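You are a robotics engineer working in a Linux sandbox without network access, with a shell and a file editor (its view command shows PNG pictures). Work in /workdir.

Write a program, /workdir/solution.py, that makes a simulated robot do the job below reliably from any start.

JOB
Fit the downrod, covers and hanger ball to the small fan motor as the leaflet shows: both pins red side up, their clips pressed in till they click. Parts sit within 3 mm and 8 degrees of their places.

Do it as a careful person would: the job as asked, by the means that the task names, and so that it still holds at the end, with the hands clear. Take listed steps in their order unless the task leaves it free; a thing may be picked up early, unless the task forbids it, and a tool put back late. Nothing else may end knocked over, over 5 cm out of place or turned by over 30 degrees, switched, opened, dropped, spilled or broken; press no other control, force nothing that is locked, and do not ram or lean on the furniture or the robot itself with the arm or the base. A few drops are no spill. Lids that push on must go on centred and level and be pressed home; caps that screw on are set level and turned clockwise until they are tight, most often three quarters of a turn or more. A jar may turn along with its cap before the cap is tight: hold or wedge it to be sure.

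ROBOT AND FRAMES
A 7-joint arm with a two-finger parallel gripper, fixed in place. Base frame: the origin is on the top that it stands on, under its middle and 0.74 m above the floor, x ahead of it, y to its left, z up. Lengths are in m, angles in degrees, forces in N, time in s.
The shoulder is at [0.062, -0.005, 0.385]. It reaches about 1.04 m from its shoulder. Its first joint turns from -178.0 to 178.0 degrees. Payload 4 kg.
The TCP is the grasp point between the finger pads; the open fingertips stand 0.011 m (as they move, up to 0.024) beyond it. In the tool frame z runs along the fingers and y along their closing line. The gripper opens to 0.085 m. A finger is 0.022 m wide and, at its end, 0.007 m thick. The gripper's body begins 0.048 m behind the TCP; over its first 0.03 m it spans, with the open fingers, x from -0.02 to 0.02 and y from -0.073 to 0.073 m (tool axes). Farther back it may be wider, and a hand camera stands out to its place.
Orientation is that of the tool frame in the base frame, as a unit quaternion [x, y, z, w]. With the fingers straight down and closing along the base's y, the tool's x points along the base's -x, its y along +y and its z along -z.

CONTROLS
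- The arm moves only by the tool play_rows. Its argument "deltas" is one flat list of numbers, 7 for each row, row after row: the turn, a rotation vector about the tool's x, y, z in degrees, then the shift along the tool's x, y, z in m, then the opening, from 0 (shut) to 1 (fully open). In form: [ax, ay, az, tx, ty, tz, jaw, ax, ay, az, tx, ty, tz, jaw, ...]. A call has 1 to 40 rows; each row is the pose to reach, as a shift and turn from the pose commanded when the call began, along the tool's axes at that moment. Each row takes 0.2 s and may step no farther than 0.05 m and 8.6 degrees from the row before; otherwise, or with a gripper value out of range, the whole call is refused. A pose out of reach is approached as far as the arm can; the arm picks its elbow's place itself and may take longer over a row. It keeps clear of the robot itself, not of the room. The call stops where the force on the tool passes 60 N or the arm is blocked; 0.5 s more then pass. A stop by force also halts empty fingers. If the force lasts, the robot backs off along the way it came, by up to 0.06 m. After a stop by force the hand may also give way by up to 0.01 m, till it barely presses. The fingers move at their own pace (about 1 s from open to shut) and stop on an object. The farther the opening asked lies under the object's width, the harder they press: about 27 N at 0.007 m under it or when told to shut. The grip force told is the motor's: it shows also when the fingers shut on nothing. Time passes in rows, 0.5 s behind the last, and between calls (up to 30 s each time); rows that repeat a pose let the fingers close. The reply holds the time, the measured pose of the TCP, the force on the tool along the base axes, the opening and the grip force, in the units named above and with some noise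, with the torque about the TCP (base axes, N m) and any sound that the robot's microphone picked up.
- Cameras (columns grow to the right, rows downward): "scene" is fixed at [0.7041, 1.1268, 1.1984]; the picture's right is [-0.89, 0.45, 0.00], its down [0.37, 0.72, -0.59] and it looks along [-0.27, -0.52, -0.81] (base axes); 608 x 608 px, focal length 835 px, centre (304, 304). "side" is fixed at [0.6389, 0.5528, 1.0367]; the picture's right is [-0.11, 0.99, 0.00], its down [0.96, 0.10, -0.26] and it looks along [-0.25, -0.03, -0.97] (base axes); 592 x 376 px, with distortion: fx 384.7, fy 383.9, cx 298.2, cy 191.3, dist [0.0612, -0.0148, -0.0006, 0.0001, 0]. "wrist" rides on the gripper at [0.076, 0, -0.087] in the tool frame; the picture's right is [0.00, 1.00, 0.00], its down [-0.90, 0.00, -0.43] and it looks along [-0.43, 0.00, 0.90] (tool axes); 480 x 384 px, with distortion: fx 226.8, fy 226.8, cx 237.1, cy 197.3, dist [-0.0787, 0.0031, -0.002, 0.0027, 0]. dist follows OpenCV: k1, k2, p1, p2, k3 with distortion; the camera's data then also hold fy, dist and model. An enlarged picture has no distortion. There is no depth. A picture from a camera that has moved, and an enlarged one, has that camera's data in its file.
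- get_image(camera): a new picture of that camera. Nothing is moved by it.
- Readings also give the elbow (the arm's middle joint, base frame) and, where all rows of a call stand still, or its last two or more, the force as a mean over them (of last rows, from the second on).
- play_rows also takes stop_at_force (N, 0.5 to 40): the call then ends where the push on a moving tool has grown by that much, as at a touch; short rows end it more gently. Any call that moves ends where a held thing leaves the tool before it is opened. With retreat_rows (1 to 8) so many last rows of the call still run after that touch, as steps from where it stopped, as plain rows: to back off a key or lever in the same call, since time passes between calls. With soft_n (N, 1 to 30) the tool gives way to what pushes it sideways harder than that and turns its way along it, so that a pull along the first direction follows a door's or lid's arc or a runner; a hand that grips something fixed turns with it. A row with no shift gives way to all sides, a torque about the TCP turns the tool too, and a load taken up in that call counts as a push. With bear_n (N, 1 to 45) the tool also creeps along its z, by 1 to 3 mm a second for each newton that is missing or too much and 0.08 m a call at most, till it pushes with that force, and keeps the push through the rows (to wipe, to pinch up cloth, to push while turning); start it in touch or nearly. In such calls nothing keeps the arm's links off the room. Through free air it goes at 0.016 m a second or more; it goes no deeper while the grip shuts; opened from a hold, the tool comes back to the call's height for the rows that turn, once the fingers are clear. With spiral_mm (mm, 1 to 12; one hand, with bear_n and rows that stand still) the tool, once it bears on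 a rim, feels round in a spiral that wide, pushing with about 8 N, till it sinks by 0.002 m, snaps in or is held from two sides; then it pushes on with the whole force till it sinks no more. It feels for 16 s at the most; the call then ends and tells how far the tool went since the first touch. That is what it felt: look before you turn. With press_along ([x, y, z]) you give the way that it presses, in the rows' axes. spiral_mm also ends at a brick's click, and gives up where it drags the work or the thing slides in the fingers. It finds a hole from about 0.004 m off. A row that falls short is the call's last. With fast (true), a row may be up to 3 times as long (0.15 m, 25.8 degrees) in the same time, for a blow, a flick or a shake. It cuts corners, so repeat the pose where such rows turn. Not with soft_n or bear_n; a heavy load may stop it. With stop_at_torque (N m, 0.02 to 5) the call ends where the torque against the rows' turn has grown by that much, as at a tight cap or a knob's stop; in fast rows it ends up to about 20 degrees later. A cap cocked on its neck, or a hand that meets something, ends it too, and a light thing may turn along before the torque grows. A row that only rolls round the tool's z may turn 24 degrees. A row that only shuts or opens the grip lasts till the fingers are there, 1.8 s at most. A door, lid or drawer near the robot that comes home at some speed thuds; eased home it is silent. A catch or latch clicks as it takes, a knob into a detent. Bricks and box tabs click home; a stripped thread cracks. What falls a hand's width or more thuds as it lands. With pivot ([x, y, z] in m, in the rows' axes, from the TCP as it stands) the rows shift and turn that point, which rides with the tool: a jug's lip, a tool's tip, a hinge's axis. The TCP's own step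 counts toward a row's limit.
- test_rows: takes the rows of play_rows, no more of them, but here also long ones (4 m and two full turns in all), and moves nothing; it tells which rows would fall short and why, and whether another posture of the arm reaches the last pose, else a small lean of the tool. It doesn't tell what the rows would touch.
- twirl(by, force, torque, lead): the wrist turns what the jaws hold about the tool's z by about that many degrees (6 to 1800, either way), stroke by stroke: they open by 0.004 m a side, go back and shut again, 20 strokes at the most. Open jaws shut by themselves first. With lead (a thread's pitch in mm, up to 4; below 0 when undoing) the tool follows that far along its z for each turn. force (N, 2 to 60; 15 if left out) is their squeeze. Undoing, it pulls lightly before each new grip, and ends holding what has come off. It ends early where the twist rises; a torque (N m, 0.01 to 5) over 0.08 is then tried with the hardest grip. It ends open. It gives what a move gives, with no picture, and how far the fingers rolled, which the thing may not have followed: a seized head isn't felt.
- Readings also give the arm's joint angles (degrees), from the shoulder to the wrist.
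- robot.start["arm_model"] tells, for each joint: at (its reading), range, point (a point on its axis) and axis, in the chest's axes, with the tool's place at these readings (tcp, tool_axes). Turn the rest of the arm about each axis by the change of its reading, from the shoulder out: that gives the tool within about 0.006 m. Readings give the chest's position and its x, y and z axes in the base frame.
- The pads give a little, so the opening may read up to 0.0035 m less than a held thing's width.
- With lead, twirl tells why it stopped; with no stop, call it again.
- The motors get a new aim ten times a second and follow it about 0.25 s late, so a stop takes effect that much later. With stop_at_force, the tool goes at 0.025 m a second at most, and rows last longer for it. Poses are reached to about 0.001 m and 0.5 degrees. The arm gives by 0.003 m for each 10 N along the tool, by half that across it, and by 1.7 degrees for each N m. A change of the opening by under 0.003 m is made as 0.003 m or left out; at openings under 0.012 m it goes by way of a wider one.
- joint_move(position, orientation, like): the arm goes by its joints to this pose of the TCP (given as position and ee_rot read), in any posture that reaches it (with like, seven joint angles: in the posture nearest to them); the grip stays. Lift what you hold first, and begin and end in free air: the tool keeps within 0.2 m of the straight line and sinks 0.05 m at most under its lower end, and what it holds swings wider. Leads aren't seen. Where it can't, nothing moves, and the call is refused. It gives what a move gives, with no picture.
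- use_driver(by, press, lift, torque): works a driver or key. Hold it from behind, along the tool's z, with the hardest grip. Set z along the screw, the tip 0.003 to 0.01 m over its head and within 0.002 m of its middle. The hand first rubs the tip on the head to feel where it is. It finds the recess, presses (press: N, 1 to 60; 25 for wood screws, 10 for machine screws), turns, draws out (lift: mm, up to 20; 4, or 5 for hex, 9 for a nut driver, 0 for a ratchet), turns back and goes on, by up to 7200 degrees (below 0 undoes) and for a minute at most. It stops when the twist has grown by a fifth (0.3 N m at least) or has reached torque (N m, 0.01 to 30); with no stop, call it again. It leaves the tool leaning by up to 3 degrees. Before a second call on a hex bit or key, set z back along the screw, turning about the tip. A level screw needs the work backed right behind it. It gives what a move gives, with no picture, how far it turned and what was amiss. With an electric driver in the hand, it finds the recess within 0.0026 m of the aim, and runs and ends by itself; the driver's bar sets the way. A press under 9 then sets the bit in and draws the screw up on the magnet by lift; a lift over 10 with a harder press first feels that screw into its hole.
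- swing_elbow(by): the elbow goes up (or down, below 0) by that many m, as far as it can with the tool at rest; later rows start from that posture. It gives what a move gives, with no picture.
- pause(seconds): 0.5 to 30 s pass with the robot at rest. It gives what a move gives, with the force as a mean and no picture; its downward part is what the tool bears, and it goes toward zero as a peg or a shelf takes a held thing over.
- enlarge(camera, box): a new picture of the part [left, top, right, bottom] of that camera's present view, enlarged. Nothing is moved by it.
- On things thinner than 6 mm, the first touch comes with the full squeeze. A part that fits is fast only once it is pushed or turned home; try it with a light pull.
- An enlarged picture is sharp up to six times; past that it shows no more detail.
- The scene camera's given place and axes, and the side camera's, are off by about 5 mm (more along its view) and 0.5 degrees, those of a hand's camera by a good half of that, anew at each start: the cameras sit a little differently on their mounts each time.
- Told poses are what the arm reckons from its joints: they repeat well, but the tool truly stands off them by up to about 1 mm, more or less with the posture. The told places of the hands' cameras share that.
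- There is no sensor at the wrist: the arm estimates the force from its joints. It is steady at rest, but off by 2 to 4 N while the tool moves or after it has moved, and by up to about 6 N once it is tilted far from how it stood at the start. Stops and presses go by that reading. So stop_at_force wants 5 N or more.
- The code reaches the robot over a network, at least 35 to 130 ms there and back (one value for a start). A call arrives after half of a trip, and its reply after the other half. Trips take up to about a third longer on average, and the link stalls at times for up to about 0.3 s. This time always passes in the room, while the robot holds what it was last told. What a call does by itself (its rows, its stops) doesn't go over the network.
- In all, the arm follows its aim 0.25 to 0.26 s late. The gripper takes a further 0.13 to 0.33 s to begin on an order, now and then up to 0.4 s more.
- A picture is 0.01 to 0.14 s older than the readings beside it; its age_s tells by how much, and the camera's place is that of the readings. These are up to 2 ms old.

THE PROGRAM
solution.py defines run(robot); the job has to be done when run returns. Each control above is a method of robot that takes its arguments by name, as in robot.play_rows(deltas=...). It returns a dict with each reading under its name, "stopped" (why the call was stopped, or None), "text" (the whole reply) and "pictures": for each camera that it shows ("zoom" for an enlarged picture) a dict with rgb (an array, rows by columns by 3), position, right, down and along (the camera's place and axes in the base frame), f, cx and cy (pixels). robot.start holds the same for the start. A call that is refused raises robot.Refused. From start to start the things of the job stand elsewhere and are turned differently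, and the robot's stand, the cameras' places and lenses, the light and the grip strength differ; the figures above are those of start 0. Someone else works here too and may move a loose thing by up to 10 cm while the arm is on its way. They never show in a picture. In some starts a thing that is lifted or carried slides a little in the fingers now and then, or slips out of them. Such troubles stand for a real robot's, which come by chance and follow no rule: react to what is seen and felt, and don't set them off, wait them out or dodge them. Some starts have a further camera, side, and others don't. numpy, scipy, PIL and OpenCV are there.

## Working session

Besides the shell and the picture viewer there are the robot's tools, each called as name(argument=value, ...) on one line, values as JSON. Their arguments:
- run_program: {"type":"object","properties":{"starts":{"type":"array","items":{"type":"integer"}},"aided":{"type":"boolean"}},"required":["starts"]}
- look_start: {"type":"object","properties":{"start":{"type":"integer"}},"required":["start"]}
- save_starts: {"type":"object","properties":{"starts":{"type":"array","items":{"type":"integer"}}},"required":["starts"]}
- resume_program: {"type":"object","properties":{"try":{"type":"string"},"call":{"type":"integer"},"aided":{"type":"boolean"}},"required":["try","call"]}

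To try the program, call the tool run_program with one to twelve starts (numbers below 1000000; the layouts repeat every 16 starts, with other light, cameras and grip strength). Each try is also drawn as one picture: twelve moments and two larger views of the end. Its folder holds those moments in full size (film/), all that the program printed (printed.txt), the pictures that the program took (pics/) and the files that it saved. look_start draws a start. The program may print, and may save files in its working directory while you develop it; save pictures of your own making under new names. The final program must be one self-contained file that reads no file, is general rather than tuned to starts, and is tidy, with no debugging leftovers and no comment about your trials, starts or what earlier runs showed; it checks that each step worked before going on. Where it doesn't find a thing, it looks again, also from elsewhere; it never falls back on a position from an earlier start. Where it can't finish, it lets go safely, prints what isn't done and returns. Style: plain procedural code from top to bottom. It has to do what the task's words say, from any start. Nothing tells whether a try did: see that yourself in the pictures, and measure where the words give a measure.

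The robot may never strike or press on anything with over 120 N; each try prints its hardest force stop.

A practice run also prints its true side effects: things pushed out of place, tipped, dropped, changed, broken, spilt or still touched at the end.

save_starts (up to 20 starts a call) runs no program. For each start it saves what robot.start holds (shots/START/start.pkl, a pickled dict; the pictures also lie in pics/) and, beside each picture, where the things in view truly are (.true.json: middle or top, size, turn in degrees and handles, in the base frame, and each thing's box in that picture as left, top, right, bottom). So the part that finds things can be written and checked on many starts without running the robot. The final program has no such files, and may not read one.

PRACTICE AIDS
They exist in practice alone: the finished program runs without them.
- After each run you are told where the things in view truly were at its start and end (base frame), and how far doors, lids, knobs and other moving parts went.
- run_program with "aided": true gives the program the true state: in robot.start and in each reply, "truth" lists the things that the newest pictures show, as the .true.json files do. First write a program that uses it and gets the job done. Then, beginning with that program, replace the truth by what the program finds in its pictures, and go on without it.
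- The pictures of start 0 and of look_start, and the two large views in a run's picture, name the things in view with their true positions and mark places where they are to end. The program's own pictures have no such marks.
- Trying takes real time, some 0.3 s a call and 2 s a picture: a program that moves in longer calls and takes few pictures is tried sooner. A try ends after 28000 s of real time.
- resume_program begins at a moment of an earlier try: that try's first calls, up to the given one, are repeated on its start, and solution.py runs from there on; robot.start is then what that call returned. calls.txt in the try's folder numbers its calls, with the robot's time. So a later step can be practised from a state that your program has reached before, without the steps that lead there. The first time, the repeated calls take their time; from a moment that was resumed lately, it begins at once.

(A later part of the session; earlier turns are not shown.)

```bash
cd /workdir && cat src/a_head.py src/b_shapes.py src/b_shapes2.py
```

```text
"""Fits the downrod, pins, clips, covers and hanger ball to the fan motor.

Lengths are in mm, angles in degrees, poses are 4 x 4 matrices in the base frame.
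The kit frame has its origin on the table under the motor's axis, x along the
coupling's cross hole towards the downrod's holder and y towards the leaflet.
Parts are measured by fitting their outlines to the edges in enlarged pictures.
"""
from contextlib import suppress
from functools import cache
from itertools import islice, product

import cv2
import numpy as np
from scipy.linalg import block_diag
from scipy.spatial.transform import Rotation

X, Y, Z = np.eye(3)
FULL_OPENING = 85.0
BOARD_TOP = 9.0
ROD_HOLDER = (175, 65)
CLIP_BLOCKS = ((-145, -112), (-205, -112))
LOWER_HOLE = 107.0     # height of the coupling's cross hole
BALL_HOLE = 32.0       # height of the ball's cross hole over its foot
SLEEVE = 16.0          # outer radius of the coupling and of the ball's neck
PIN_LENGTH = 43.2      # from the head to the tip
PIN_HOLE = 36.55       # from the head to the hole for the clip
WIRE = 1.4
CLIP_RELEASE = 4.8     # the opening that lets go of a clip beside the rod
OVER_LOOSE_PARTS = 105.0

rig = {}      # the robot, its last reading, the pose last commanded, the cameras' corrections
things = {}   # what has been found, by name


class Trouble(Exception):
    """A step did not work."""


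class Impasse(Trouble):
    """Trying the step again would not help."""


# ---------------------------------------------------------------- poses

def unit(v):
    return v / np.maximum(np.linalg.norm(v, axis=-1, keepdims=True), 1e-9)


def shift(x, y=None, z=None):
    T = np.eye(4)
    T[:3, 3] = x if y is None else (x, y, z)
    return T


def turn(axis, degrees=1.0):
    T = np.eye(4)
    T[:3, :3] = cv2.Rodrigues(np.radians(degrees) * np.asarray(axis, float))[0]
    return T


def inverse(T):
    return np.linalg.inv(T)


def carry(T, points):
    return np.asarray(points, float) @ T[:3, :3].T + T[:3, 3]


def turn_vector(T):
    return Rotation.from_matrix(T[:3, :3]).as_rotvec(degrees=True)


def turned_about(T, point, rotation):
    return shift(point) @ rotation @ shift(-np.asarray(point)) @ T


def angle_between(a, b):
    return float(np.degrees(np.arccos(np.clip(unit(a) @ unit(b), -1, 1))))


def aligning(a, b):
    """The least turn that brings direction a onto b."""
    return turn(unit(np.cross(a, b)), angle_between(a, b))


def heading(v):
    return float(np.degrees(np.arctan2(v[1], v[0])))


def wrapped(degrees, period=360.0):
    return (degrees + period / 2) % period - period / 2


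def apart(A, B):
    """Distance and angle between two poses."""
    D = inverse(A) @ B
    return float(np.linalg.norm(D[:3, 3])), float(np.linalg.norm(turn_vector(D)))


def hand_turn(azimuth, lean=0.0):
    """Fingers down with the camera towards the azimuth; the hand leans that way too, or away if lean < 0."""
    return turn(Z, azimuth) @ turn(Y, lean) @ turn(X, 180)


# ---------------------------------------------------------------- shapes

def stroke(corners, pitch=1.0):
    """Points with tangents (rows of six) along a line through the corners."""
    corners, rows = np.asarray(corners, float), []
    for a, b in zip(corners, corners[1:]):
        count = max(1, round(np.linalg.norm(b - a) / pitch))
        rows += [np.r_[a + (b - a) * (k + 0.5) / count, unit(b - a)] for k in range(count)]
    return np.array(rows)


def circle(radius, z, count=48):
    a = np.linspace(0, 2 * np.pi, count, endpoint=False)
    return np.c_[radius * np.cos(a), radius * np.sin(a), np.full(count, z), -np.sin(a), np.cos(a), np.zeros(count)]


def rectangle(x0, x1, y0, y1, z, pitch=1.0):
    return stroke([(x0, y0, z), (x1, y0, z), (x1, y1, z), (x0, y1, z), (x0, y0, z)], pitch)


def moved(T, rows):
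    return np.c_[carry(T, rows[:, :3]), rows[:, 3:] @ T[:3, :3].T]


def both_sides(rows):
    return np.vstack([rows, moved(turn(Z, 180), rows)])


def cross_hole(wall, radius, z):
    """The rims of a hole along x through a tube about z."""
    a = np.linspace(0, 2 * np.pi, 25)
    y = radius * np.cos(a)
    return both_sides(stroke(np.c_[np.sqrt(wall ** 2 - y ** 2), y, z + radius * np.sin(a)], 9))


def box_distance(points, middle, half):
    over = np.abs(points - middle) - half
    return np.linalg.norm(np.maximum(over, 0), axis=-1) + np.minimum(over.max(axis=-1), 0)


def turned_shape(profile, rims, flanks, marks=(), pitch=2.0):
    """A part that is round about z.

    profile: its section as (radius, z) corners, anticlockwise; rims: the corners that show as circles;
    flanks: the sides, by their first corner, that show as silhouettes; marks: further edges."""
    profile = np.asarray(profile, float)
    radius, low, high = profile[:, 0].max(), profile[:, 1].min(), profile[:, 1].max()
    section = np.zeros((int(5 * (high - low)) + 21, int(5 * radius) + 11), np.uint8)
    cv2.fillPoly(section, [np.round(5 * (profile - [0, low - 2])).astype(np.int32)], 1)
    field = (cv2.distanceTransform(1 - section, cv2.DIST_L2, 5) - cv2.distanceTransform(section, cv2.DIST_L2, 5)) / 5

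    def distance(points):
        r, z = np.hypot(points[..., 0], points[..., 1]), points[..., 2]
        r_in, z_in = np.minimum(r, radius + 1.8), np.clip(z, low - 1.8, high + 1.8)
        return field[(5 * (z_in - low + 2) + 0.5).astype(int), (5 * r_in + 0.5).astype(int)] + np.hypot(r - r_in, z - z_in)

    flat = np.c_[profile, np.zeros(len(profile))]
    return dict(lines=np.vstack([circle(*profile[k], int(36 + profile[k, 0])) for k in rims] + list(marks)),
                flanks=np.vstack([stroke(flat[k:k + 2], pitch) for k in flanks]), axis=np.eye(4), plain=not marks,
                distance=distance, solid=lambda points: distance(points) < -0.45,
                skin=np.vstack([circle(r, z, 12)[:, :3] for r, z in np.r_[profile, stroke(flat, 15)[:, :2]]]),
                bound=(np.array([0, 0, (low + high) / 2]), np.hypot(radius, (high - low) / 2)))


def block_shape(blocks, lines=np.zeros((0, 6)), pitch=7.0):
    """A part made of blocks, each (x0, x1, y0, y1, z0, z1), with the edges that show."""
    spans = np.sort(np.asarray(blocks, float).reshape(-1, 3, 2), axis=2)
    skin = []
    for span in spans:
        grid = np.stack(np.meshgrid(*[np.linspace(a, b, int((b - a) / pitch) + 2) for a, b in span]), -1).reshape(-1, 3)
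        skin.append(grid[np.any((grid == span[:, 0]) | (grid == span[:, 1]), axis=1)])
    low, high = spans[:, :, 0].min(axis=0), spans[:, :, 1].max(axis=0)

    def solid(points):
        inside, (x, y, z) = np.zeros(points.shape[:-1], bool), np.moveaxis(points, -1, 0)
        for (x0, x1), (y0, y1), (z0, z1) in spans + [0.45, -0.45]:
            inside |= (x > x0) & (x < x1) & (y > y0) & (y < y1) & (z > z0) & (z < z1)
        return inside

    return dict(lines=lines, solid=solid, skin=np.vstack(skin), bound=((low + high) / 2, np.linalg.norm(high - low) / 2),
                distance=lambda points: np.min([box_distance(points, s.mean(axis=1), np.ptp(s, axis=1) / 2) for s in spans], axis=0))


def edges_from(shape, eye):
    """Points and tangents of a shape's edges and of its silhouette as seen from the eye."""
    rows = [shape["lines"]]
    if "flanks" in shape:
        e = carry(inverse(shape["axis"]), eye)
        r, z, _, dr, dz, _ = shape["flanks"].T
        cosine = (r + dr / dz * (e[2] - z)) / max(np.hypot(e[0], e[1]), 1e-6)
        r, z, dr, dz, cosine = (v[np.abs(cosine) < 0.97] for v in (r, z, dr, dz, cosine))
        for side in (-1, 1):
            a = np.arctan2(e[1], e[0]) + side * np.arccos(cosine)
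            points = np.c_[r * np.cos(a), r * np.sin(a), z]
            normals = np.c_[dz * np.cos(a), dz * np.sin(a), -dr]
            rows.append(moved(shape["axis"], np.c_[points, unit(np.cross(normals, e - points))]))
    rows = np.vstack(rows)
    return rows[:, :3], rows[:, 3:]


def fingertip(width):
    """How far the fingertips stand beyond the TCP at this opening."""
    return float(np.sqrt(57.15 ** 2 - (width / 2 - 5.7) ** 2) - 32.4)


def hand_shape(width):
    width = round(2 * width) / 2
    if ("hand", width) not in rig:
        half, tip = width / 2, fingertip(width)
        blocks = [(-20, 20, -42, 42, -85, -48), (-39, 39, -39, 39, -190, -82), (-60, -37, -15, 15, -120, -79),
                  (62, 98, -14, 14, -116, -80), (39, 62, -8, 8, -128, -100), (39, 77, -46, 46, -180, -135)]
        for s in (-1, 1):
            blocks += [(-11, 11, s * half, s * (half + 6.6), tip - 37.5, tip),
                       (-7, 7, s * (half + 6), s * (half + 13.3), tip - 44, tip - 5.5),
                       (-13, 13, s * (half + 2), s * (half + 31), tip - 56, tip - 43)]
            for k in (0.2, 0.5, 0.8):
                inner, outer, z = np.array([half + 4, half + 33, tip - 54]) * (1 - k) + k * np.array([7, 57 + 0.4 * half, -66])
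                blocks += [(-19.5, 19.5, s * inner, s * (inner + 20), z - 9, z + 5), (-11, 11, s * inner, s * outer, z - 9, z + 5)]
        shape = block_shape(blocks, pitch=9.0)
        tips = [stroke([(-x, half + y, tip - z), (x, half + y, tip - z)], 2) for x, y, z in ((11, 6.6, 0), (7, 13.3, 5.5))]
        rig["hand", width] = dict(shape, skin=np.vstack([shape["skin"], both_sides(np.vstack(tips))[:, :3]]))
    return rig["hand", width]


def fingers_shape(width):
    """The edges of the fingers that the wrist camera sees."""
    half, tip, lines = width / 2 + 0.1, fingertip(width), []
    for s in (-1, 1):
        inner, outer = s * (half + 1.6), s * (half + 6.65)
        lines += [stroke([(x, y, tip - 36.5), (x, y, tip - 4)]) for x, y in ((11, inner), (11, outer), (-11, s * half))]
        lines += [stroke([(x, inner, z), (x, outer, z)], 0.3)[2:-2] for x, z in ((11, tip - 37.45), (10.1, tip - 0.9))]
        lines.append(stroke([(6.8, s * (half + 13.7), tip - 30), (6.8, s * (half + 13.7), tip - 12)]))
        lines.append(stroke([(6.8, s * (half + 8), tip - 5.65), (6.8, s * (half + 10.5), tip - 5.65)], 0.3))
    return dict(hand_shape(width), lines=np.vstack(lines))


def motor_shape():
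    return turned_shape(
        [(0, 9), (90, 9), (105, 30), (105, 52), (98, 66), (80, 76), (50, 81), (28, 82), (28, 84), (16, 84),
         (16, 123), (13.7, 123), (11.2, 120), (11.2, 91), (0, 91)], rims=(8, 10, 11, 12), flanks=(9,), pitch=1.2,
        marks=[both_sides(rectangle(16.5, 26.5, -1.5, 1.5, 84.2, 0.5)), cross_hole(16, 3.35, LOWER_HOLE)])


def board_shape():
    lines = np.vstack([rectangle(-360, 360, -190, 130, z, 7) for z in (0, BOARD_TOP)])
    return block_shape([(-360, 360, -190, 130, 0, BOARD_TOP)], lines, pitch=50)


def holders_shape():
    """The rod's holder, the clips' blocks and the two pin rests, in the kit frame."""
    x, y = ROD_HOLDER
    blocks = [(x - a, x + a, y - b, y + b, BOARD_TOP, 33) for a, b in ((19, 7), (17, 12), (12, 17), (7, 19))]
    blocks += [(x - 12, x + 12, y - 12, y + 12, BOARD_TOP, 24) for x, y in CLIP_BLOCKS]
    for y in (-42, -124):
        blocks += [(159, 171, y - 9, y + 9, BOARD_TOP, 25), (191, 199, y - 4, y + 4, BOARD_TOP, 17)]
    return block_shape(blocks, pitch=20)


def rod_shape():
    line = [stroke([(10.75, y, 24), (10.75, y, 128)], 2.5) for y in (-0.8, 0.8)]
    return turned_shape([(8.4, 0), (10.65, 0), (10.65, 151.6), (10.4, 152), (8.4, 152)], rims=(1, 3, 4), flanks=(1,),
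                        marks=[both_sides(np.vstack(line)), cross_hole(10.65, 3.35, 16), cross_hole(10.65, 3.35, 136)])


def cover_shape():
    return turned_shape([(41, 0), (43.2, 0), (41.2, 8), (40.2, 18), (39.2, 35), (37.2, 52), (32.7, 62), (18, 62), (18, 79.5),
                         (13.55, 88), (11.6, 88), (11.6, 62), (14, 58), (30, 58), (35, 35)],
                        rims=(1, 6, 9, 10), flanks=(1, 2, 3, 4, 5, 7, 8))


def ring_shape():
    return turned_shape([(20.5, 0), (29, 0), (29, 10), (20.5, 10), (18.7, 8), (18.7, 2)],
                        rims=(0, 1, 2, 3, 4, 5), flanks=(1,), pitch=1.0)


def canopy_shape():
    return turned_shape([(19, 0), (27.05, 0), (27.05, 13), (39.5, 20), (51, 30), (56.4, 41), (60.15, 52), (58.7, 52), (53, 41),
                         (47, 31.5), (37, 22.5), (26, 15), (24, 3), (19, 2)], rims=(1, 6, 13), flanks=(1, 2, 3, 4, 5))


def ball_shape():
    return turned_shape([(11.2, 0), (16.7, 0), (21, 8), (23.1, 18.8), (16, 18.8), (16, 50.2), (15, 51.2), (6.9, 51.2),
                         (6.9, 48), (11.2, 48)], rims=(3, 6, 7), flanks=(1, 2, 4), pitch=1.2,
                        marks=[both_sides(rectangle(8.1, 14.3, -1.6, 1.6, 51.4, 0.5)), cross_hole(16, 3.3, BALL_HOLE)])


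def pin_shape():
    """Origin where the shank leaves the head; the shank runs along -x and the red face looks along z."""
    shank = turned_shape([(0, -PIN_LENGTH), (1.3, -PIN_LENGTH), (3, -39.4), (3, 0), (0, 0)], rims=(1,), flanks=(1, 2), pitch=0.8)
    axis, a = turn(Y, 90), np.linspace(0, 2 * np.pi, 25)
    hole = stroke(np.c_[1.62 * np.cos(a) - PIN_HOLE, 1.62 * np.sin(a), np.sqrt(9 - (1.62 * np.sin(a)) ** 2)], 9)
    head = block_shape([(0, 11, -6, 6, -7, 7)], pitch=6)
    corners = np.array([(x, y, z) for x in (0.27, 10.7) for y in (-5.75, 5.75) for z in (-6.75, 6.75)])
    edges = [stroke([corners[i], corners[i + k]], 0.8)[1:-1] for k in (1, 2, 4) for i in range(8) if not i & k]
    lines = [moved(axis, shank["lines"][::3]), hole, moved(turn(X, 180), hole), *edges,
             rectangle(0.78, 10.2, -5.25, 5.25, 7.1, 0.6)]
    return dict(lines=np.vstack(lines), flanks=shank["flanks"], axis=axis, bound=(np.array([-16.0, 0, 0]), 29.0),
                solid=lambda points: head["solid"](points) | shank["solid"](points @ axis[:3, :3]),
                distance=lambda points: np.minimum(head["distance"](points), shank["distance"](points @ axis[:3, :3])),
                skin=np.vstack([head["skin"], carry(axis, shank["skin"][::3])]))


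def clip_shape():
    """Origin at the tip of the straight leg; the loop stands along z and bulges along y."""
    course = [(0, 0), (0, 24.3), (-1.2, 27.5), (-3, 30.2), (-3.4, 33.8), (-2.8, 37.5), (0, 39.8), (3.6, 40.6), (6.9, 39.5),
              (9.4, 37), (9.8, 34), (8.8, 29.3), (6.9, 24), (1.8, 14.4), (2.2, 12.8), (4.5, 10), (4.2, 6.5), (7.2, 0)]
    wire = stroke([(0, y, z) for y, z in course], 0.6)
    return dict(block_shape([(-0.7, 0.7, -4, 10.5, 0, 41.3)], wire), wire=True, solid=lambda points: points[..., 0] > np.inf)


SHAPES = dict(motor=motor_shape(), board=board_shape(), holders=holders_shape(), rod=rod_shape(), cover=cover_shape(),
              ring=ring_shape(), canopy=canopy_shape(), ball=ball_shape(), pin=pin_shape(), clip=clip_shape())
STAND = block_shape([(-85, 140, -140, 240, 0, 115), (-90, -5, 135, 220, 100, 1200)], pitch=500)   # the robot's plate and pole

# Colours, points that have them, and the way that these must face to be seen, if any.
PAINT = dict(
    rod=[("white", circle(5, z, 4)[:, :3], None) for z in (50, 120)], cover=[("white", circle(26, 45, 10)[:, :3], None)],
    ring=[("brass", circle(24, 6, 10)[:, :3], None)], canopy=[("white", circle(44, 26, 10)[:, :3], None)],
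    ball=[("black", circle(14, 25, 10)[:, :3], None), ("red", np.array([(x, 0, 51.4) for x in (-12, -10, 10, 12)]), Z)], clip=[],
    pin=[("grey", np.outer(range(-32, -2, 6), X), None), ("other", carry(shift(-20, 0, 0) @ turn(Y, 90), circle(11, 0, 10)[:, :3]), None)] + [
        ("grey" if roll else "red", carry(turn(X, roll), circle(2, 6.5, 4)[:, :3] + 5.5 * X), turn(X, roll)[:3, 2])
        for roll in (0, 90, 180, 270)])
```

```bash
cd /workdir && cat src/c_vision.py src/d_arm.py
```

```text
# ---------------------------------------------------------------- fitting outlines to pictures

def doubt(body, spread, axes=np.eye(4)):
    """Takes the body's pose as known but for this spread along and about the axes, which are given in its own frame."""
    R, p = axes[:3, :3], axes[:3, 3]
    motions = np.block([[R, np.radians(np.cross(p, R.T)).T], [np.zeros((3, 3)), R]]) * spread
    body.update(prior=body["T"].copy(), trust=inverse(motions @ motions.T))
    if body["shape"] and body["shape"].get("plain"):
        body["trust"][5, 5] += 100   # nothing shows how it is turned about its axis
    return body


def estimate(T, spread, shape=None, held=False):
    """A pose that fitting may improve. That of a held thing is given in the tool frame."""
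    return doubt(dict(T=T.copy(), shape=shape, held=held), spread)


def rely_on(body, slack):
    """Takes the last fit as what is known of the pose from now on, with some slack."""
    body.update(prior=body["T"].copy(), trust=inverse(body["scatter"] + np.diag(np.square(slack))))


def camera_pose(picture):
    T = shift(1000 * np.asarray(picture["position"]))
    axes = np.column_stack([picture["right"], picture["down"], picture["along"]])
    T[:3, :3] = Rotation.from_matrix(axes).as_matrix()
    return T


def make_view(picture, camera):
    """An undistorted picture with all that is needed to project into it."""
    f, cx, cy = picture["f"], picture["cx"] - 0.5, picture["cy"] - 0.5
    rgb = np.ascontiguousarray(picture["rgb"], np.uint8)
    if picture.get("dist") is not None:
        lens = np.array([[f, 0, cx], [0, picture.get("fy", f), cy], [0, 0, 1]])
        rgb = cv2.undistort(rgb, lens, np.asarray(picture["dist"], float), None,
                            np.array([[f, 0, cx], [0, f, cy], [0, 0, 1]]))
    soft = cv2.GaussianBlur(np.sqrt(rgb.astype(np.float32) + 8), (0, 0), 0.8)
    gx, gy = (cv2.Scharr(soft, -1, i, 1 - i) / 32 for i in (1, 0))
    told = camera_pose(picture)
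    return dict(camera=camera, rgb=rgb, gx=gx, gy=gy, f=f, centre=np.array([cx, cy]), told=told,
                grain=max(0.03, 2.5 * float(np.percentile(np.linalg.norm(gx, axis=2), 40))),
                lens=rig["lens"][camera], drift=estimate(rig["drift"], [0.7] * 3 + [0.1] * 3), links=links(rig["joints"], 14),
                tool=told @ inverse(rig["mount"]) if camera == "wrist" else rig["tool"].copy(), width=rig["width"])


def true_tool(view):
    """Where the tool stood; the drift is what the arm's own reckoning is off by."""
    return view["tool"] @ view["drift"]["T"]


def eye_pose(view):
    return (true_tool(view) @ rig["mount"] if view["camera"] == "wrist" else view["told"]) @ view["lens"]["T"]


def project(view, points):
    local = carry(inverse(eye_pose(view)), points)
    return view["f"] * local[..., :2] / np.maximum(local[..., 2:], 1.0) + view["centre"]


def on_plane(view, pixels, height):
    """Where the rays through these pixels meet a level plane."""
    eye = eye_pose(view)
    flat = (np.asarray(pixels, float) - view["centre"]) / view["f"]
    rays = flat @ eye[:3, :2].T + eye[:3, 2]
    return eye[:3, 3] + rays * (height - eye[2, 3]) / np.minimum(rays[..., 2:], -1e-3)


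def in_picture(view, pixels, border=2):
    rows, columns = view["rgb"].shape[:2]
    return np.all((pixels >= border) & (pixels <= np.array([columns, rows]) - 1 - border), axis=-1)


def sample(image, pixels):
    """Bilinear samples at a two-dimensional array of pixels."""
    return cv2.remap(image, pixels.astype(np.float32), None, cv2.INTER_LINEAR)


def placed(body, view):
    return true_tool(view) @ body["T"] if body["held"] else body["T"]


def hidden(points, eye, shape, T):
    """Which points a shape standing at T hides from the eye."""
    back = inverse(T)
    points = carry(back, points)
    sight = carry(back, eye) - points
    rays = unit(sight)
    middle, radius = shape["bound"]
    nearest = np.sum((middle - points) * rays, axis=1)
    half = np.sqrt(np.maximum(radius ** 2 + nearest ** 2 - np.sum((middle - points) ** 2, axis=1), 0))
    first, last = np.maximum(nearest - half, 0.5), np.minimum(nearest + half, np.linalg.norm(sight, axis=1) - 25)
    meets = np.flatnonzero((half > 0) & (last > first))
    steps = first[meets, None] + (last - first)[meets, None] * np.linspace(0, 1, 70) ** 1.3
    covered = np.zeros(len(points), bool)
    covered[meets] = shape["solid"](points[meets, None] + steps[..., None] * rays[meets, None]).any(axis=1)
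    return covered


def in_sight(view, points, bodies):
    """The indices of the points that lie in the picture and that neither the robot nor these bodies hide."""
    eye = eye_pose(view)[:3, 3]
    seen = np.flatnonzero(in_picture(view, project(view, points)))
    if view["camera"] == "scene":
        off_ray = np.cross(unit(points[seen] - eye)[:, None], view["links"] - eye)
        nearer = np.linalg.norm(view["links"] - eye, axis=1) < np.linalg.norm(points[seen] - eye, axis=1)[:, None]
        seen = seen[~np.any(nearer & (np.linalg.norm(off_ray, axis=2) < 50), axis=1)]
        seen = seen[~hidden(points[seen], eye, STAND, np.eye(4))]
    hand = hand_shape(view["width"] if view["width"] > 3 else -2)   # nothing is made out through a mere slit
    for shape, pose in [(b["shape"], placed(b, view)) for b in bodies] + [(hand, true_tool(view))]:
        seen = seen[~hidden(points[seen], eye, shape, pose)]
    return seen


def outline(view, body, others=()):
    """Points and tangents, in the body's frame, of the edges that the view should show."""
    T = placed(body, view)
    points, tangents = edges_from(body["shape"], carry(inverse(T), eye_pose(view)[:3, 3]))
    seen = in_sight(view, carry(T, points), [body] + [other for other in others if other is not body])
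    return points[seen], tangents[seen]


def pixels_and_normals(view, body, points, tangents):
    T = placed(body, view)
    pixels = project(view, carry(T, points))
    along = unit(project(view, carry(T, points + 0.1 * tangents)) - pixels)
    return pixels, along[:, ::-1] * [1, -1]


def pixels_per_mm(view, body):
    return view["f"] / np.linalg.norm(carry(placed(body, view), body["shape"]["bound"][0]) - eye_pose(view)[:3, 3])


def sides(view, body):
    """How many pixels beside the outline its edges lie: a wire has two."""
    half = WIRE / 2 * pixels_per_mm(view, body)
    return (-half, half) if "wire" in body["shape"] else (0.0,)


def edge_strength(view, pixels, normals, offsets):
    """Contrast across the outline, at these offsets along each normal, in units of the picture's grain."""
    total = 0
    for aside in (-1.2, 0, 1.2):
        spots = (pixels + aside * normals[:, ::-1] * [-1, 1])[:, None] + offsets[:, None] * normals[:, None]
        total = total + sample(view["gx"], spots) * normals[:, :1, None] + sample(view["gy"], spots) * normals[:, 1:, None]
    return np.linalg.norm(total, axis=2) / (3 * view["grain"])


def nearest_edges(view, body, pixels, normals, reach):
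    """For each outline point the offset of the likeliest edge within reach, and how clear it is (0 to 1)."""
    offsets, halves = np.arange(-np.ceil(reach) - 1, np.ceil(reach) + 2), sides(view, body)
    strength = np.prod([edge_strength(view, pixels, normals, offsets + h) for h in halves], axis=0) ** (1 / len(halves))
    before, here, after = strength[:, :-2], strength[:, 1:-1], strength[:, 2:]
    clear = np.where((here >= before) & (here > after), here ** 2 / (here ** 2 + 2.5), 0)
    best = np.argmax(clear * here ** 0.3 * np.exp(-(offsets[1:-1] / reach) ** 2), axis=1)
    a, b, c, clear = (v[np.arange(len(best)), best] for v in (before, here, after, clear))
    return offsets[1:-1][best] + np.clip((c - a) / np.maximum(4 * b - 2 * a - 2 * c, 1e-6), -0.5, 0.5), clear


def support(view, body, others=(), reach=1.6):
    """The share of the body's outline in sight that lies on edges of the picture, and the share that is in sight."""
    points, tangents = outline(view, body, others)
    if len(points) < 12:
        return 0.0, 0.0
    offsets, clear = nearest_edges(view, body, *pixels_and_normals(view, body, points, tangents), reach)
    return float(np.mean(clear * (np.abs(offsets) <= reach))), min(1.0, len(points) / len(body["shape"]["lines"]))


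def edge_maps(view):
    """For twelve directions, how clearly an edge crosses each near every pixel."""
    if "maps" not in view:
        xx, xy, yy = (np.sum(view[a] * view[b], axis=2) for a, b in (("gx", "gx"), ("gx", "gy"), ("gy", "gy")))
        energy = xx + yy
        sharp = energy / (energy + 0.6 * cv2.dilate(energy, np.ones((3, 3))) + 5 * view["grain"] ** 2) / (energy + 1e-9)
        view["maps"] = []
        for a in np.arange(12) * np.pi / 12:
            c, s = float(np.cos(a)), float(np.sin(a))
            along = c * c * xx + 2 * c * s * xy + s * s * yy
            response = 1.6 * sharp * along * (along / (energy + 1e-9)) ** 4
            view["maps"].append(cv2.GaussianBlur(cv2.dilate(response, np.ones((2, 2))), (0, 0), 1.0))
    return view["maps"]


def colour_maps(view):
    """How well every pixel matches each of the parts' colours."""
    if "colours" not in view:
        r, g, b = np.moveaxis(cv2.GaussianBlur(view["rgb"].astype(np.float32) + 4, (0, 0), 0.8), -1, 0)

        def between(value, none, full):
            return np.clip((value - none) / (full - none), 0, 1)

        grey = between(g / b, 1.48, 1.34) * between(r / g, 0.8, 0.9) * between(r / g, 1.25, 1.15)
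        black = between(g, 150, 105) * between(g - r, 12, 6) * between(r - b, 40, 25)
        view["colours"] = dict(grey=grey, other=1 - grey, white=grey * between(g, 60, 110), black=black,
                               red=between(r / g, 1.25, 1.7) * between(g / b, 2.0, 1.6),
                               brass=between(g / b, 1.6, 2.1) * between(r / g, 0.95, 1.05))
    return view["colours"]


def patches(part, T, eye):
    """The colours and points by which a part standing at T is known from the eye."""
    sight = unit(carry(inverse(T), eye))
    return [(colour, carry(T, points)) for colour, points, facing in PAINT[part] if facing is None or sight @ facing > 0.3]


def slide(maps, pixels, reach):
    """The mean of each map at its pixel, for every shift of the pixels by up to reach."""
    side = 2 * reach + 1
    total = np.zeros((side, side), np.float32)
    for image, (u, v) in zip(maps, (np.floor(pixels + 1).astype(int) - reach).tolist()):
        window = image[max(v, 0):max(v + side, 0), max(u, 0):max(u + side, 0)]
        if window.size:
            total[max(-v, 0):max(-v, 0) + window.shape[0], max(-u, 0):max(-u, 0) + window.shape[1]] += window
    return total / max(len(pixels), 1)


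def shift_scores(view, body, pixels, normals, reach):
    """How well an outline lies on the edges when shifted by each step up to reach pixels."""
    maps = [edge_maps(view)[k] for k in np.round(np.arctan2(normals[:, 1], normals[:, 0]) / np.pi * 12).astype(int) % 12]
    return np.mean([slide(maps, pixels + half * normals, reach) for half in sides(view, body)], axis=0)


def best_shift(view, body, pixels, normals, reach):
    reach = int(np.ceil(reach))
    score = shift_scores(view, body, pixels, normals, reach)
    steps = np.arange(-reach, reach + 1) / reach
    row, column = np.unravel_index(np.argmax(score * (1 - 0.1 * (steps ** 2 + steps[:, None] ** 2))), score.shape)
    return np.array([column - reach, row - reach], float)


def solve(matches, unknowns, tolerance):
    """Moves the unknown poses so that the matched outline points fall on their edges."""
    where = {id(u): slice(6 * i, 6 * i + 6) for i, u in enumerate(unknowns)}
    for _ in range(3):
        errors = [inverse(u["prior"]) @ u["T"] for u in unknowns]
        H = block_diag(*[u["trust"] for u in unknowns])
        g = H @ np.concatenate([np.r_[E[:3, 3], turn_vector(E)] for E in errors])
        for view, body, points, normals, targets, clear in matches:
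            T = inverse(eye_pose(view)) @ placed(body, view)
            local = carry(T, points)
            flat = local[:, :2] / local[:, 2:]
            miss = np.sum((view["f"] * flat + view["centre"] - targets) * normals, axis=1)
            pull = view["f"] / local[:, 2:] * np.c_[normals, -np.sum(flat * normals, axis=1)]
            J = np.zeros((len(points), len(g)))
            to_tool = inverse(true_tool(view)) @ eye_pose(view)
            drifts = int(body["held"]) - int(view["camera"] == "wrist")
            for u, way, at in ((body, pull @ T[:3, :3], points), (view["lens"], -pull, local),
                               (view["drift"], drifts * pull @ to_tool[:3, :3].T, carry(to_tool, local))):
                if id(u) in where:
                    J[:, where[id(u)]] = np.c_[way, np.radians(np.cross(at, way))]
            noise = 0.3 ** 2 + (0.1 * pixels_per_mm(view, body)) ** 2
            weight = clear / (1 + (miss / tolerance) ** 2) ** 2 * 16 / (len(points) + 40) / noise
            H += J.T @ (J * weight[:, None])
            g += J.T @ (miss * weight)
        scatter = inverse(H)
        step = -scatter @ g
        for u in unknowns:
            part = where[id(u)]
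            u.update(T=u["T"] @ shift(step[part][:3]) @ turn(step[part][3:]), scatter=scatter[part, part])


def fit(pairs, unknowns, search=0.0, others=(), reaches=(9, 6, 4, 2.5, 2)):
    """Fits the unknowns to pairs of a view and a body, after a coarse search over so many mm.

    Returns each pair's support and share in sight."""
    for step, reach in enumerate(([None] if search else []) + list(reaches)):
        if step % 2 == 0 or search and step == 1:
            outlines = [(view, body, *outline(view, body, others)) for view, body in pairs]
        matches = []
        for view, body, points, tangents in outlines:
            if len(points) >= 12:
                pixels, normals = pixels_and_normals(view, body, points, tangents)
                if reach is None:
                    jump, clear = best_shift(view, body, pixels, normals, search * pixels_per_mm(view, body)), 0.5
                else:
                    offsets, clear = nearest_edges(view, body, pixels, normals, reach)
                    jump = offsets[:, None] * normals
                matches.append((view, body, points, normals, pixels + jump, clear))
        solve(matches, unknowns, 0.7 * (reach or 1e3))
    return np.array([support(view, body, others) for view, body in pairs])


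# ---------------------------------------------------------------- the arm's postures and clearance

def chain(joints):
    """The tool's pose, and each joint's point and axis, at these joint angles."""
    arm, T = rig["arm"], np.eye(4)
    points, axes = [], []
    for point, axis, change in zip(arm["points"], arm["axes"], joints - arm["at"]):
        points.append(carry(T, point))
        axes.append(T[:3, :3] @ axis)
        step = turn(axis, change)
        step[:3, 3] = point - step[:3, :3] @ point
        T = T @ step
    return T @ arm["tool"], np.array(points), np.array(axes)


def beyond_range(joints, margin):
< truncated lines 299-349 >
...s=0)
    return np.min([leaflet, np.max([405 - x, 40 - y, z - 45], axis=0), 470 - y], axis=0)


def clearance(points, without=()):
    """The least distance from these points to what stands on the table."""
    if "motor" not in things:
        return float(points[:, 2].min() - 240)
    least = min(room_clearance(carry(inverse(kit()), points)).min(), STAND["distance"](points).min())
    if "table" not in without:
        least = min(least, points[:, 2].min())
    for name, thing in things.items():
        if name not in without and not thing["held"] and not thing.get("lost"):
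            middle, radius = thing["shape"]["bound"]
            near = points[np.linalg.norm(points - carry(thing["T"], middle), axis=1) < radius + max(least, 0)]
            if len(near):
                least = min(least, thing["shape"]["distance"](carry(inverse(thing["T"]), near)).min())
    return float(least)


def links(joints, count):
    """Points along the middle of the upper arm, the forearm and the wrist."""
    T, points, _ = chain(joints)
    corners = [points[1], points[3], points[5], carry(T, [0, 0, -180])]
    return np.vstack([np.linspace(a, b, count) for a, b in zip(corners, corners[1:])])


def arm_clearance(joints):
    return clearance(links(joints, 6)) - 50


def hand_points(width):
    """Points all over the hand and what it holds, in the tool frame."""
    load = [carry(t["T"], t["shape"]["skin"]) for t in things.values() if t["held"]]
    return np.vstack([hand_shape(width)["skin"]] + load)


# ---------------------------------------------------------------- moving

def take_reading(reply):
    T = shift(1000 * np.asarray(reply["position"]))
    T[:3, :3] = Rotation.from_quat(reply["ee_rot"]).as_matrix()
    rig.update(tool=T, width=1000 * reply["width"], joints=np.array(reply["joint angles"], float),
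               force=np.array(reply["force"], float), still=False)
    rig["heard"] = rig.get("heard", "") + str(reply.get("heard") or "")
    return reply


def set_up(robot):
    start, model = robot.start, robot.start["arm_model"]
    things.clear()
    rig.clear()
    take_reading(start)
    chest = shift(1000 * np.asarray(start["chest position"]))
    chest[:3, :3] = np.transpose(start["chest axes"])
    tool = shift(1000 * np.asarray(model["tcp"]))
    tool[:3, :3] = Rotation.from_matrix(np.transpose(model["tool_axes"])).as_matrix()
    tool = chest @ tool
    points = carry(chest, 1000 * np.asarray(model["point"]))
    rig["arm"] = dict(points=points, axes=unit(np.asarray(model["axis"]) @ chest[:3, :3].T), tool=tool,
                      at=np.array(model["at"]), range=np.array(model["range"], float), wrist=carry(inverse(tool), points[5]),
                      span=np.linalg.norm(points[3] - points[1]) + np.linalg.norm(points[5] - points[3]))
    rig["arm"]["range"][1, 0] = -6.0   # farther back the upper arm comes near the pole
    rig.update(robot=robot, aim=tool.copy(), opening=FULL_OPENING, drift=np.eye(4), still=True,
               cameras=start["pictures"], mount=inverse(tool) @ camera_pose(start["pictures"]["wrist"]),
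               lens=dict(wrist=estimate(np.eye(4), [3, 3, 4, 0.3, 0.3, 0.3]),
                         scene=estimate(np.eye(4), [5, 5, 10, 0.5, 0.5, 0.5])))


def held():
    return next((name for name, thing in things.items() if thing["held"]), None)


def check_grip(reply):
    """Notices when the held part is no longer between the fingers."""
    name = held()
    if name and ("left the tool" in str(reply["stopped"]) or rig["width"] < max(0.5, things[name]["gripped"] - 4)):
        things[name].update(T=rig["tool"] @ things[name]["T"], held=False, lost=True)
        raise Trouble(f"the {name} slipped out of the fingers")


def steps_through(poses, pace):
    """Steps of pace mm that lead from the first pose straight through the others."""
    steps = []
    for last, goal in zip(poses, poses[1:]):
        D = inverse(last) @ goal
        count = int(max(np.linalg.norm(D[:3, 3]) / pace, np.linalg.norm(turn_vector(D)) / min(7.0, 2 * pace))) + 1
        steps += [last @ shift(D[:3, 3] * k / count) @ turn(turn_vector(D), k / count) for k in range(1, count + 1)]
    return steps


def rows_of(poses):
    offsets = [inverse(rig["aim"]) @ T for T in poses]
    return [float(v) for D in offsets for v in (*turn_vector(D), *D[:3, 3] / 1000, rig["opening"] / FULL_OPENING)]


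def glide(*goals, pace=25.0, dwell=0, **how):
    """Moves in straight lines through the goals. Returns why the move stopped early, or None."""
    steps = steps_through([rig["aim"], *goals], pace) + [goals[-1]] * dwell
    for first in range(0, len(steps), 40):
        poses = steps[first:first + 40]
        reply = take_reading(rig["robot"].play_rows(deltas=rows_of(poses), **how))
        distance, angle = apart(rig["tool"], poses[-1])
        stopped = reply["stopped"] or ("it fell short" if distance > 20 or angle > 6 else None)
        rig["aim"] = (rig["tool"] if stopped or "bear_n" in how else poses[-1]).copy()
        check_grip(reply)
        if stopped:
            return stopped
    return None


def set_jaws(opening):
    """Orders an opening for the empty hand and waits for the fingers."""
    before, rig["opening"] = rig["width"], opening
    if abs(before - opening) > 1:
        glide(rig["aim"])
    for _ in range(3):
        if opening > before + 2 and abs(rig["width"] - opening) > 1.5:
            glide(rig["aim"], dwell=2)


def raised(T, height):
    """T lifted by so much, and drawn in or pushed out as far as the arm's reach asks."""
    T = shift(0, 0, height) @ T
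    outward = unit((carry(T, rig["arm"]["wrist"]) - rig["arm"]["points"][1]) * [1, 1, 0])
    for _ in range(20 if height else 0):
        if not in_reach(T):
            T = shift(outward * (5 if stretch(T) < 0.6 * rig["arm"]["span"] else -5)) @ T
    return T


def joint_path(first, last, step):
    return np.linspace(first, last, int(np.abs(last - first).max() / step) + 4)


def swing_is_clear(first, last, points):
    """Whether turning all joints evenly from one posture to the other keeps clear and near the straight line."""
    path = joint_path(first, last, 3)
    poses = [chain(q)[0] for q in path]
    track = np.array([T[:3, 3] for T in poses])
    line = np.linspace(track[0], track[-1], 20)
    if np.linalg.norm(track[:, None] - line, axis=2).min(axis=1).max() > 170:
        return False
    if track[:, 2].min() < min(track[0, 2], track[-1, 2]) - 40:
        return False
    if np.ptp(track[:, :2], axis=0).max() > 80 and min(carry(T, points)[:, 2].min() for T in poses) < OVER_LOOSE_PARTS:
        return False
    arm_room = min(0.0, arm_clearance(first) - 1)
    for T, q in zip(poses, path):
        from_ends = min(sum(apart(T, end)) for end in (poses[0], poses[-1]))
        if clearance(carry(T, points)) < min(18, 8 + from_ends / 5) or arm_clearance(q) < arm_room:
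            return False
    return True


def climb(T, joints, level, points):
    """Poses from T up to this level, the hand getting more upright if it has to, and the last posture; None if barred."""
    height = level - T[2, 3]
    if height <= 0:
        return [T], joints
    room, erect = min(3.0, clearance(carry(T, points)) - 0.5), turn_vector(aligning(T[:3, 2], -Z))
    for share in (0, 0.4, 0.8):
        poses = [T, raised(T, min(40.0, 0.4 * height)), raised(turned_about(T, T[:3, 3], turn(erect, share)), height)]
        end = settle_near(poses[-1], joints)
        if end is not None and not beyond_range(end, 2).any() and all(
                clearance(carry(step, points)) > room for step in steps_through(poses, 15)):
            return poses, end
    return None


def routes(goal):
    """Ways to the goal: the poses to rise through, the postures to swing through and the poses to come down through."""
    points, climbs = hand_points(rig["width"]), {}
    for hops, end, level in product((1, 2, 3), postures(goal, rig["joints"]), (0, *range(130, 431, 30))):
        for T, joints in (rig["aim"], rig["joints"]), (goal, end):
            if (level, *joints) not in climbs:
                climbs[level, *joints] = climb(T, joints, level, points)
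        up, down = climbs[level, *rig["joints"]], climbs[level, *end]
        if up and down:
            stops = np.linspace(up[1], down[1], hops + 1)
            if all(swing_is_clear(p, q, points) for p, q in zip(stops, stops[1:])):
                yield up[0][1:], [(chain(q)[0], q) for q in stops[1:-1]] + [(down[0][-1], down[1])], down[0][-2::-1]


def settle_near(goal, joints):
    """The posture in which a short straight move from these joint angles ends."""
    for _ in range(14):
        T, points, axes = chain(joints)
        miss, over = np.r_[T[:3, 3] - goal[:3, 3], 5 * turn_vector(T @ inverse(goal))], beyond_range(joints, 4)
        J = np.vstack([np.radians(np.cross(axes, T[:3, 3] - points)).T, 5 * axes.T, np.diag(over != 0), 0.3 * np.eye(7)])
        step = np.linalg.lstsq(J, -np.r_[miss, over, np.zeros(7)], rcond=None)[0]
        joints = joints + step * min(1.0, 12 / (np.abs(step).max() + 1e-9))
    return joints if np.linalg.norm(miss) < 5 else None


def swing(T, joints):
    """Turns the joints to this pose and posture, or follows that path by rows. Returns whether the arm could."""
    robot = rig["robot"]
    try:
        reply = take_reading(robot.joint_move(position=(T[:3, 3] / 1000).tolist(), like=joints.tolist(),
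                                              orientation=Rotation.from_matrix(T[:3, :3]).as_quat().tolist()))
        rig["aim"] = T.copy() if apart(rig["tool"], T)[0] < 5 else rig["tool"].copy()
        check_grip(reply)
        stopped = reply["stopped"]
    except robot.Refused:
        poses = [chain(q)[0] for q in joint_path(rig["joints"], joints, 12)[1:-1]] + [T]
        if "fall short" in robot.test_rows(deltas=rows_of(poses))["text"]:
            return False
        stopped = glide(*poses)
    rig["drift"] = np.eye(4)
    if stopped:
        raise Trouble("the arm was stopped on its way")
    return True


def stand_tall():
    """Lifts the hand high and turns it upright. Returns whether that changed anything."""
    points = hand_points(rig["width"])
    up = climb(rig["aim"], rig["joints"], 350, points)
    if up is None:
        return False
    top = up[0][-1]
    upright = raised(turned_about(top, top[:3, 3], aligning(top[:3, 2], -Z)), 20)
    if sum(apart(upright, rig["aim"])) < 30 or any(clearance(carry(T, points)) < 15 for T in steps_through([top, upright], 15)):
        return False
    glide(*up[0][1:], upright)
    return True


def travel(goal):
    """Goes to the goal over everything that stands on the table; where there is no way, from higher up."""
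    for _ in range(5):
        start = rig["aim"]
        for up, hops, down in islice(routes(goal), 8):
            if up:
                glide(*up)
            if all(swing(T, joints) for T, joints in hops):
                if down:
                    glide(*down)
                if apart(goal, rig["tool"])[0] < 6:
                    return
            if rig["aim"] is not start:
                break
        else:
            if not stand_tall():
                break
    raise Trouble("the arm found no clear way")


# ---------------------------------------------------------------- taking pictures

def come_to_rest():
    if not rig["still"]:
        check_grip(take_reading(rig["robot"].pause(seconds=0.6)))
        rig["still"] = True


def snapshot(camera):
    come_to_rest()
    return make_view(rig["robot"].get_image(camera=camera)["pictures"][camera], camera)


def enlargement(camera, box):
    come_to_rest()
    return rig["robot"].enlarge(camera=camera, box=[int(v) for v in np.round(box)])["pictures"]["zoom"]


def close_up(camera, point, size):
    """An enlarged view that takes in about size mm around a point."""
    come_to_rest()
    whole = rig["cameras"][camera]
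    told = rig["tool"] @ rig["mount"] if camera == "wrist" else camera_pose(whole)
    local = carry(inverse(told @ rig["lens"][camera]["T"]), point)
    flat = np.clip(local[:2] / max(local[2], 1.0), -1.3, 1.3)
    bend = whole["dist"][0] if whole.get("dist") is not None else 0.0
    frame = np.array(whole["rgb"].shape[1::-1], float)
    half = frame / 2 * np.clip(size * whole["f"] / max(local[2], 1.0) / frame[1], 1 / 6, 0.9)
    middle = np.clip(whole["f"] * flat * (1 + bend * flat @ flat) + [whole["cx"], whole["cy"]], half, frame - half)
    view = make_view(enlargement(camera, np.r_[middle - half, middle + half]), camera)
    if camera == "wrist":
        rig["tool"] = view["tool"].copy()
    return view


def mosaic():
    """One sharp view of all that the wrist camera sees beyond the fingers, put together from four enlargements."""
    frame = np.tile(rig["cameras"]["wrist"]["rgb"].shape[1::-1], 2)
    pictures = [enlargement("wrist", frame * [u, v, u + 0.37, v + 0.37]) for u in (0.15, 0.48) for v in (0, 0.33)]
    f = pictures[0]["f"]
    starts = np.array([(-p["cx"] * f / p["f"], -p["cy"] * f / p["f"]) for p in pictures])
    ends = starts + [frame[:2] * f / p["f"] for p in pictures]
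    corner = np.sort(starts, axis=0)[1]
    size = tuple((np.sort(ends, axis=0)[-2] - corner).astype(int).tolist())
    total, weights = 0.0, 0.0
    for picture, start in zip(pictures, starts):
        k, rgb = f / picture["f"], np.ascontiguousarray(picture["rgb"])
        into = np.c_[k * np.eye(2), start - corner + (k - 1) / 2]
        ramps = [np.minimum(np.arange(n), np.arange(n)[::-1]).clip(0, 25) ** 2 + 1.0 for n in rgb.shape[:2]]
        weight = cv2.warpAffine(np.outer(*ramps).astype(np.float32), into, size)[..., None] + 1e-6
        total = total + weight * cv2.warpAffine(rgb, into, size, borderMode=cv2.BORDER_REPLICATE)
        weights = weights + weight
    return make_view(dict(pictures[0], rgb=total / weights + 0.5, cx=-corner[0], cy=-corner[1]), "wrist")


def looking_at(point, azimuth, lean, distance):
    """The tool's pose that puts the point in the middle of the wrist picture."""
    return shift(point) @ hand_turn(azimuth, lean) @ shift(-carry(rig["mount"], [0, 0, distance]))


def can_stand(T, room, width=None, without=()):
    points = carry(T, hand_points(rig["width"] if width is None else width))
    return in_reach(T) and clearance(points, without) > room and bool(postures(T, rig["joints"]))


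def look_from(point, azimuth, lean, distance):
    """Brings the wrist camera to look at the point, as nearly from the given side as the arm and the room allow."""
    options = [(abs(a) / 3 + abs(b) + c / 3, a, b, c) for a in range(-180, 180, 15)
               for b in range(-50, 41, 10) for c in (0, 30, 70, 120, 180) if abs(lean + b) <= 56]
    poses = (looking_at(point, azimuth + a, lean + b, distance + c) for _, a, b, c in sorted(options))
    for T in islice((T for T in poses if can_stand(T, 22)), 0, 60, 20):
        with suppress(Trouble):
            return travel(T)
    raise Trouble("the camera can't be brought there")
```

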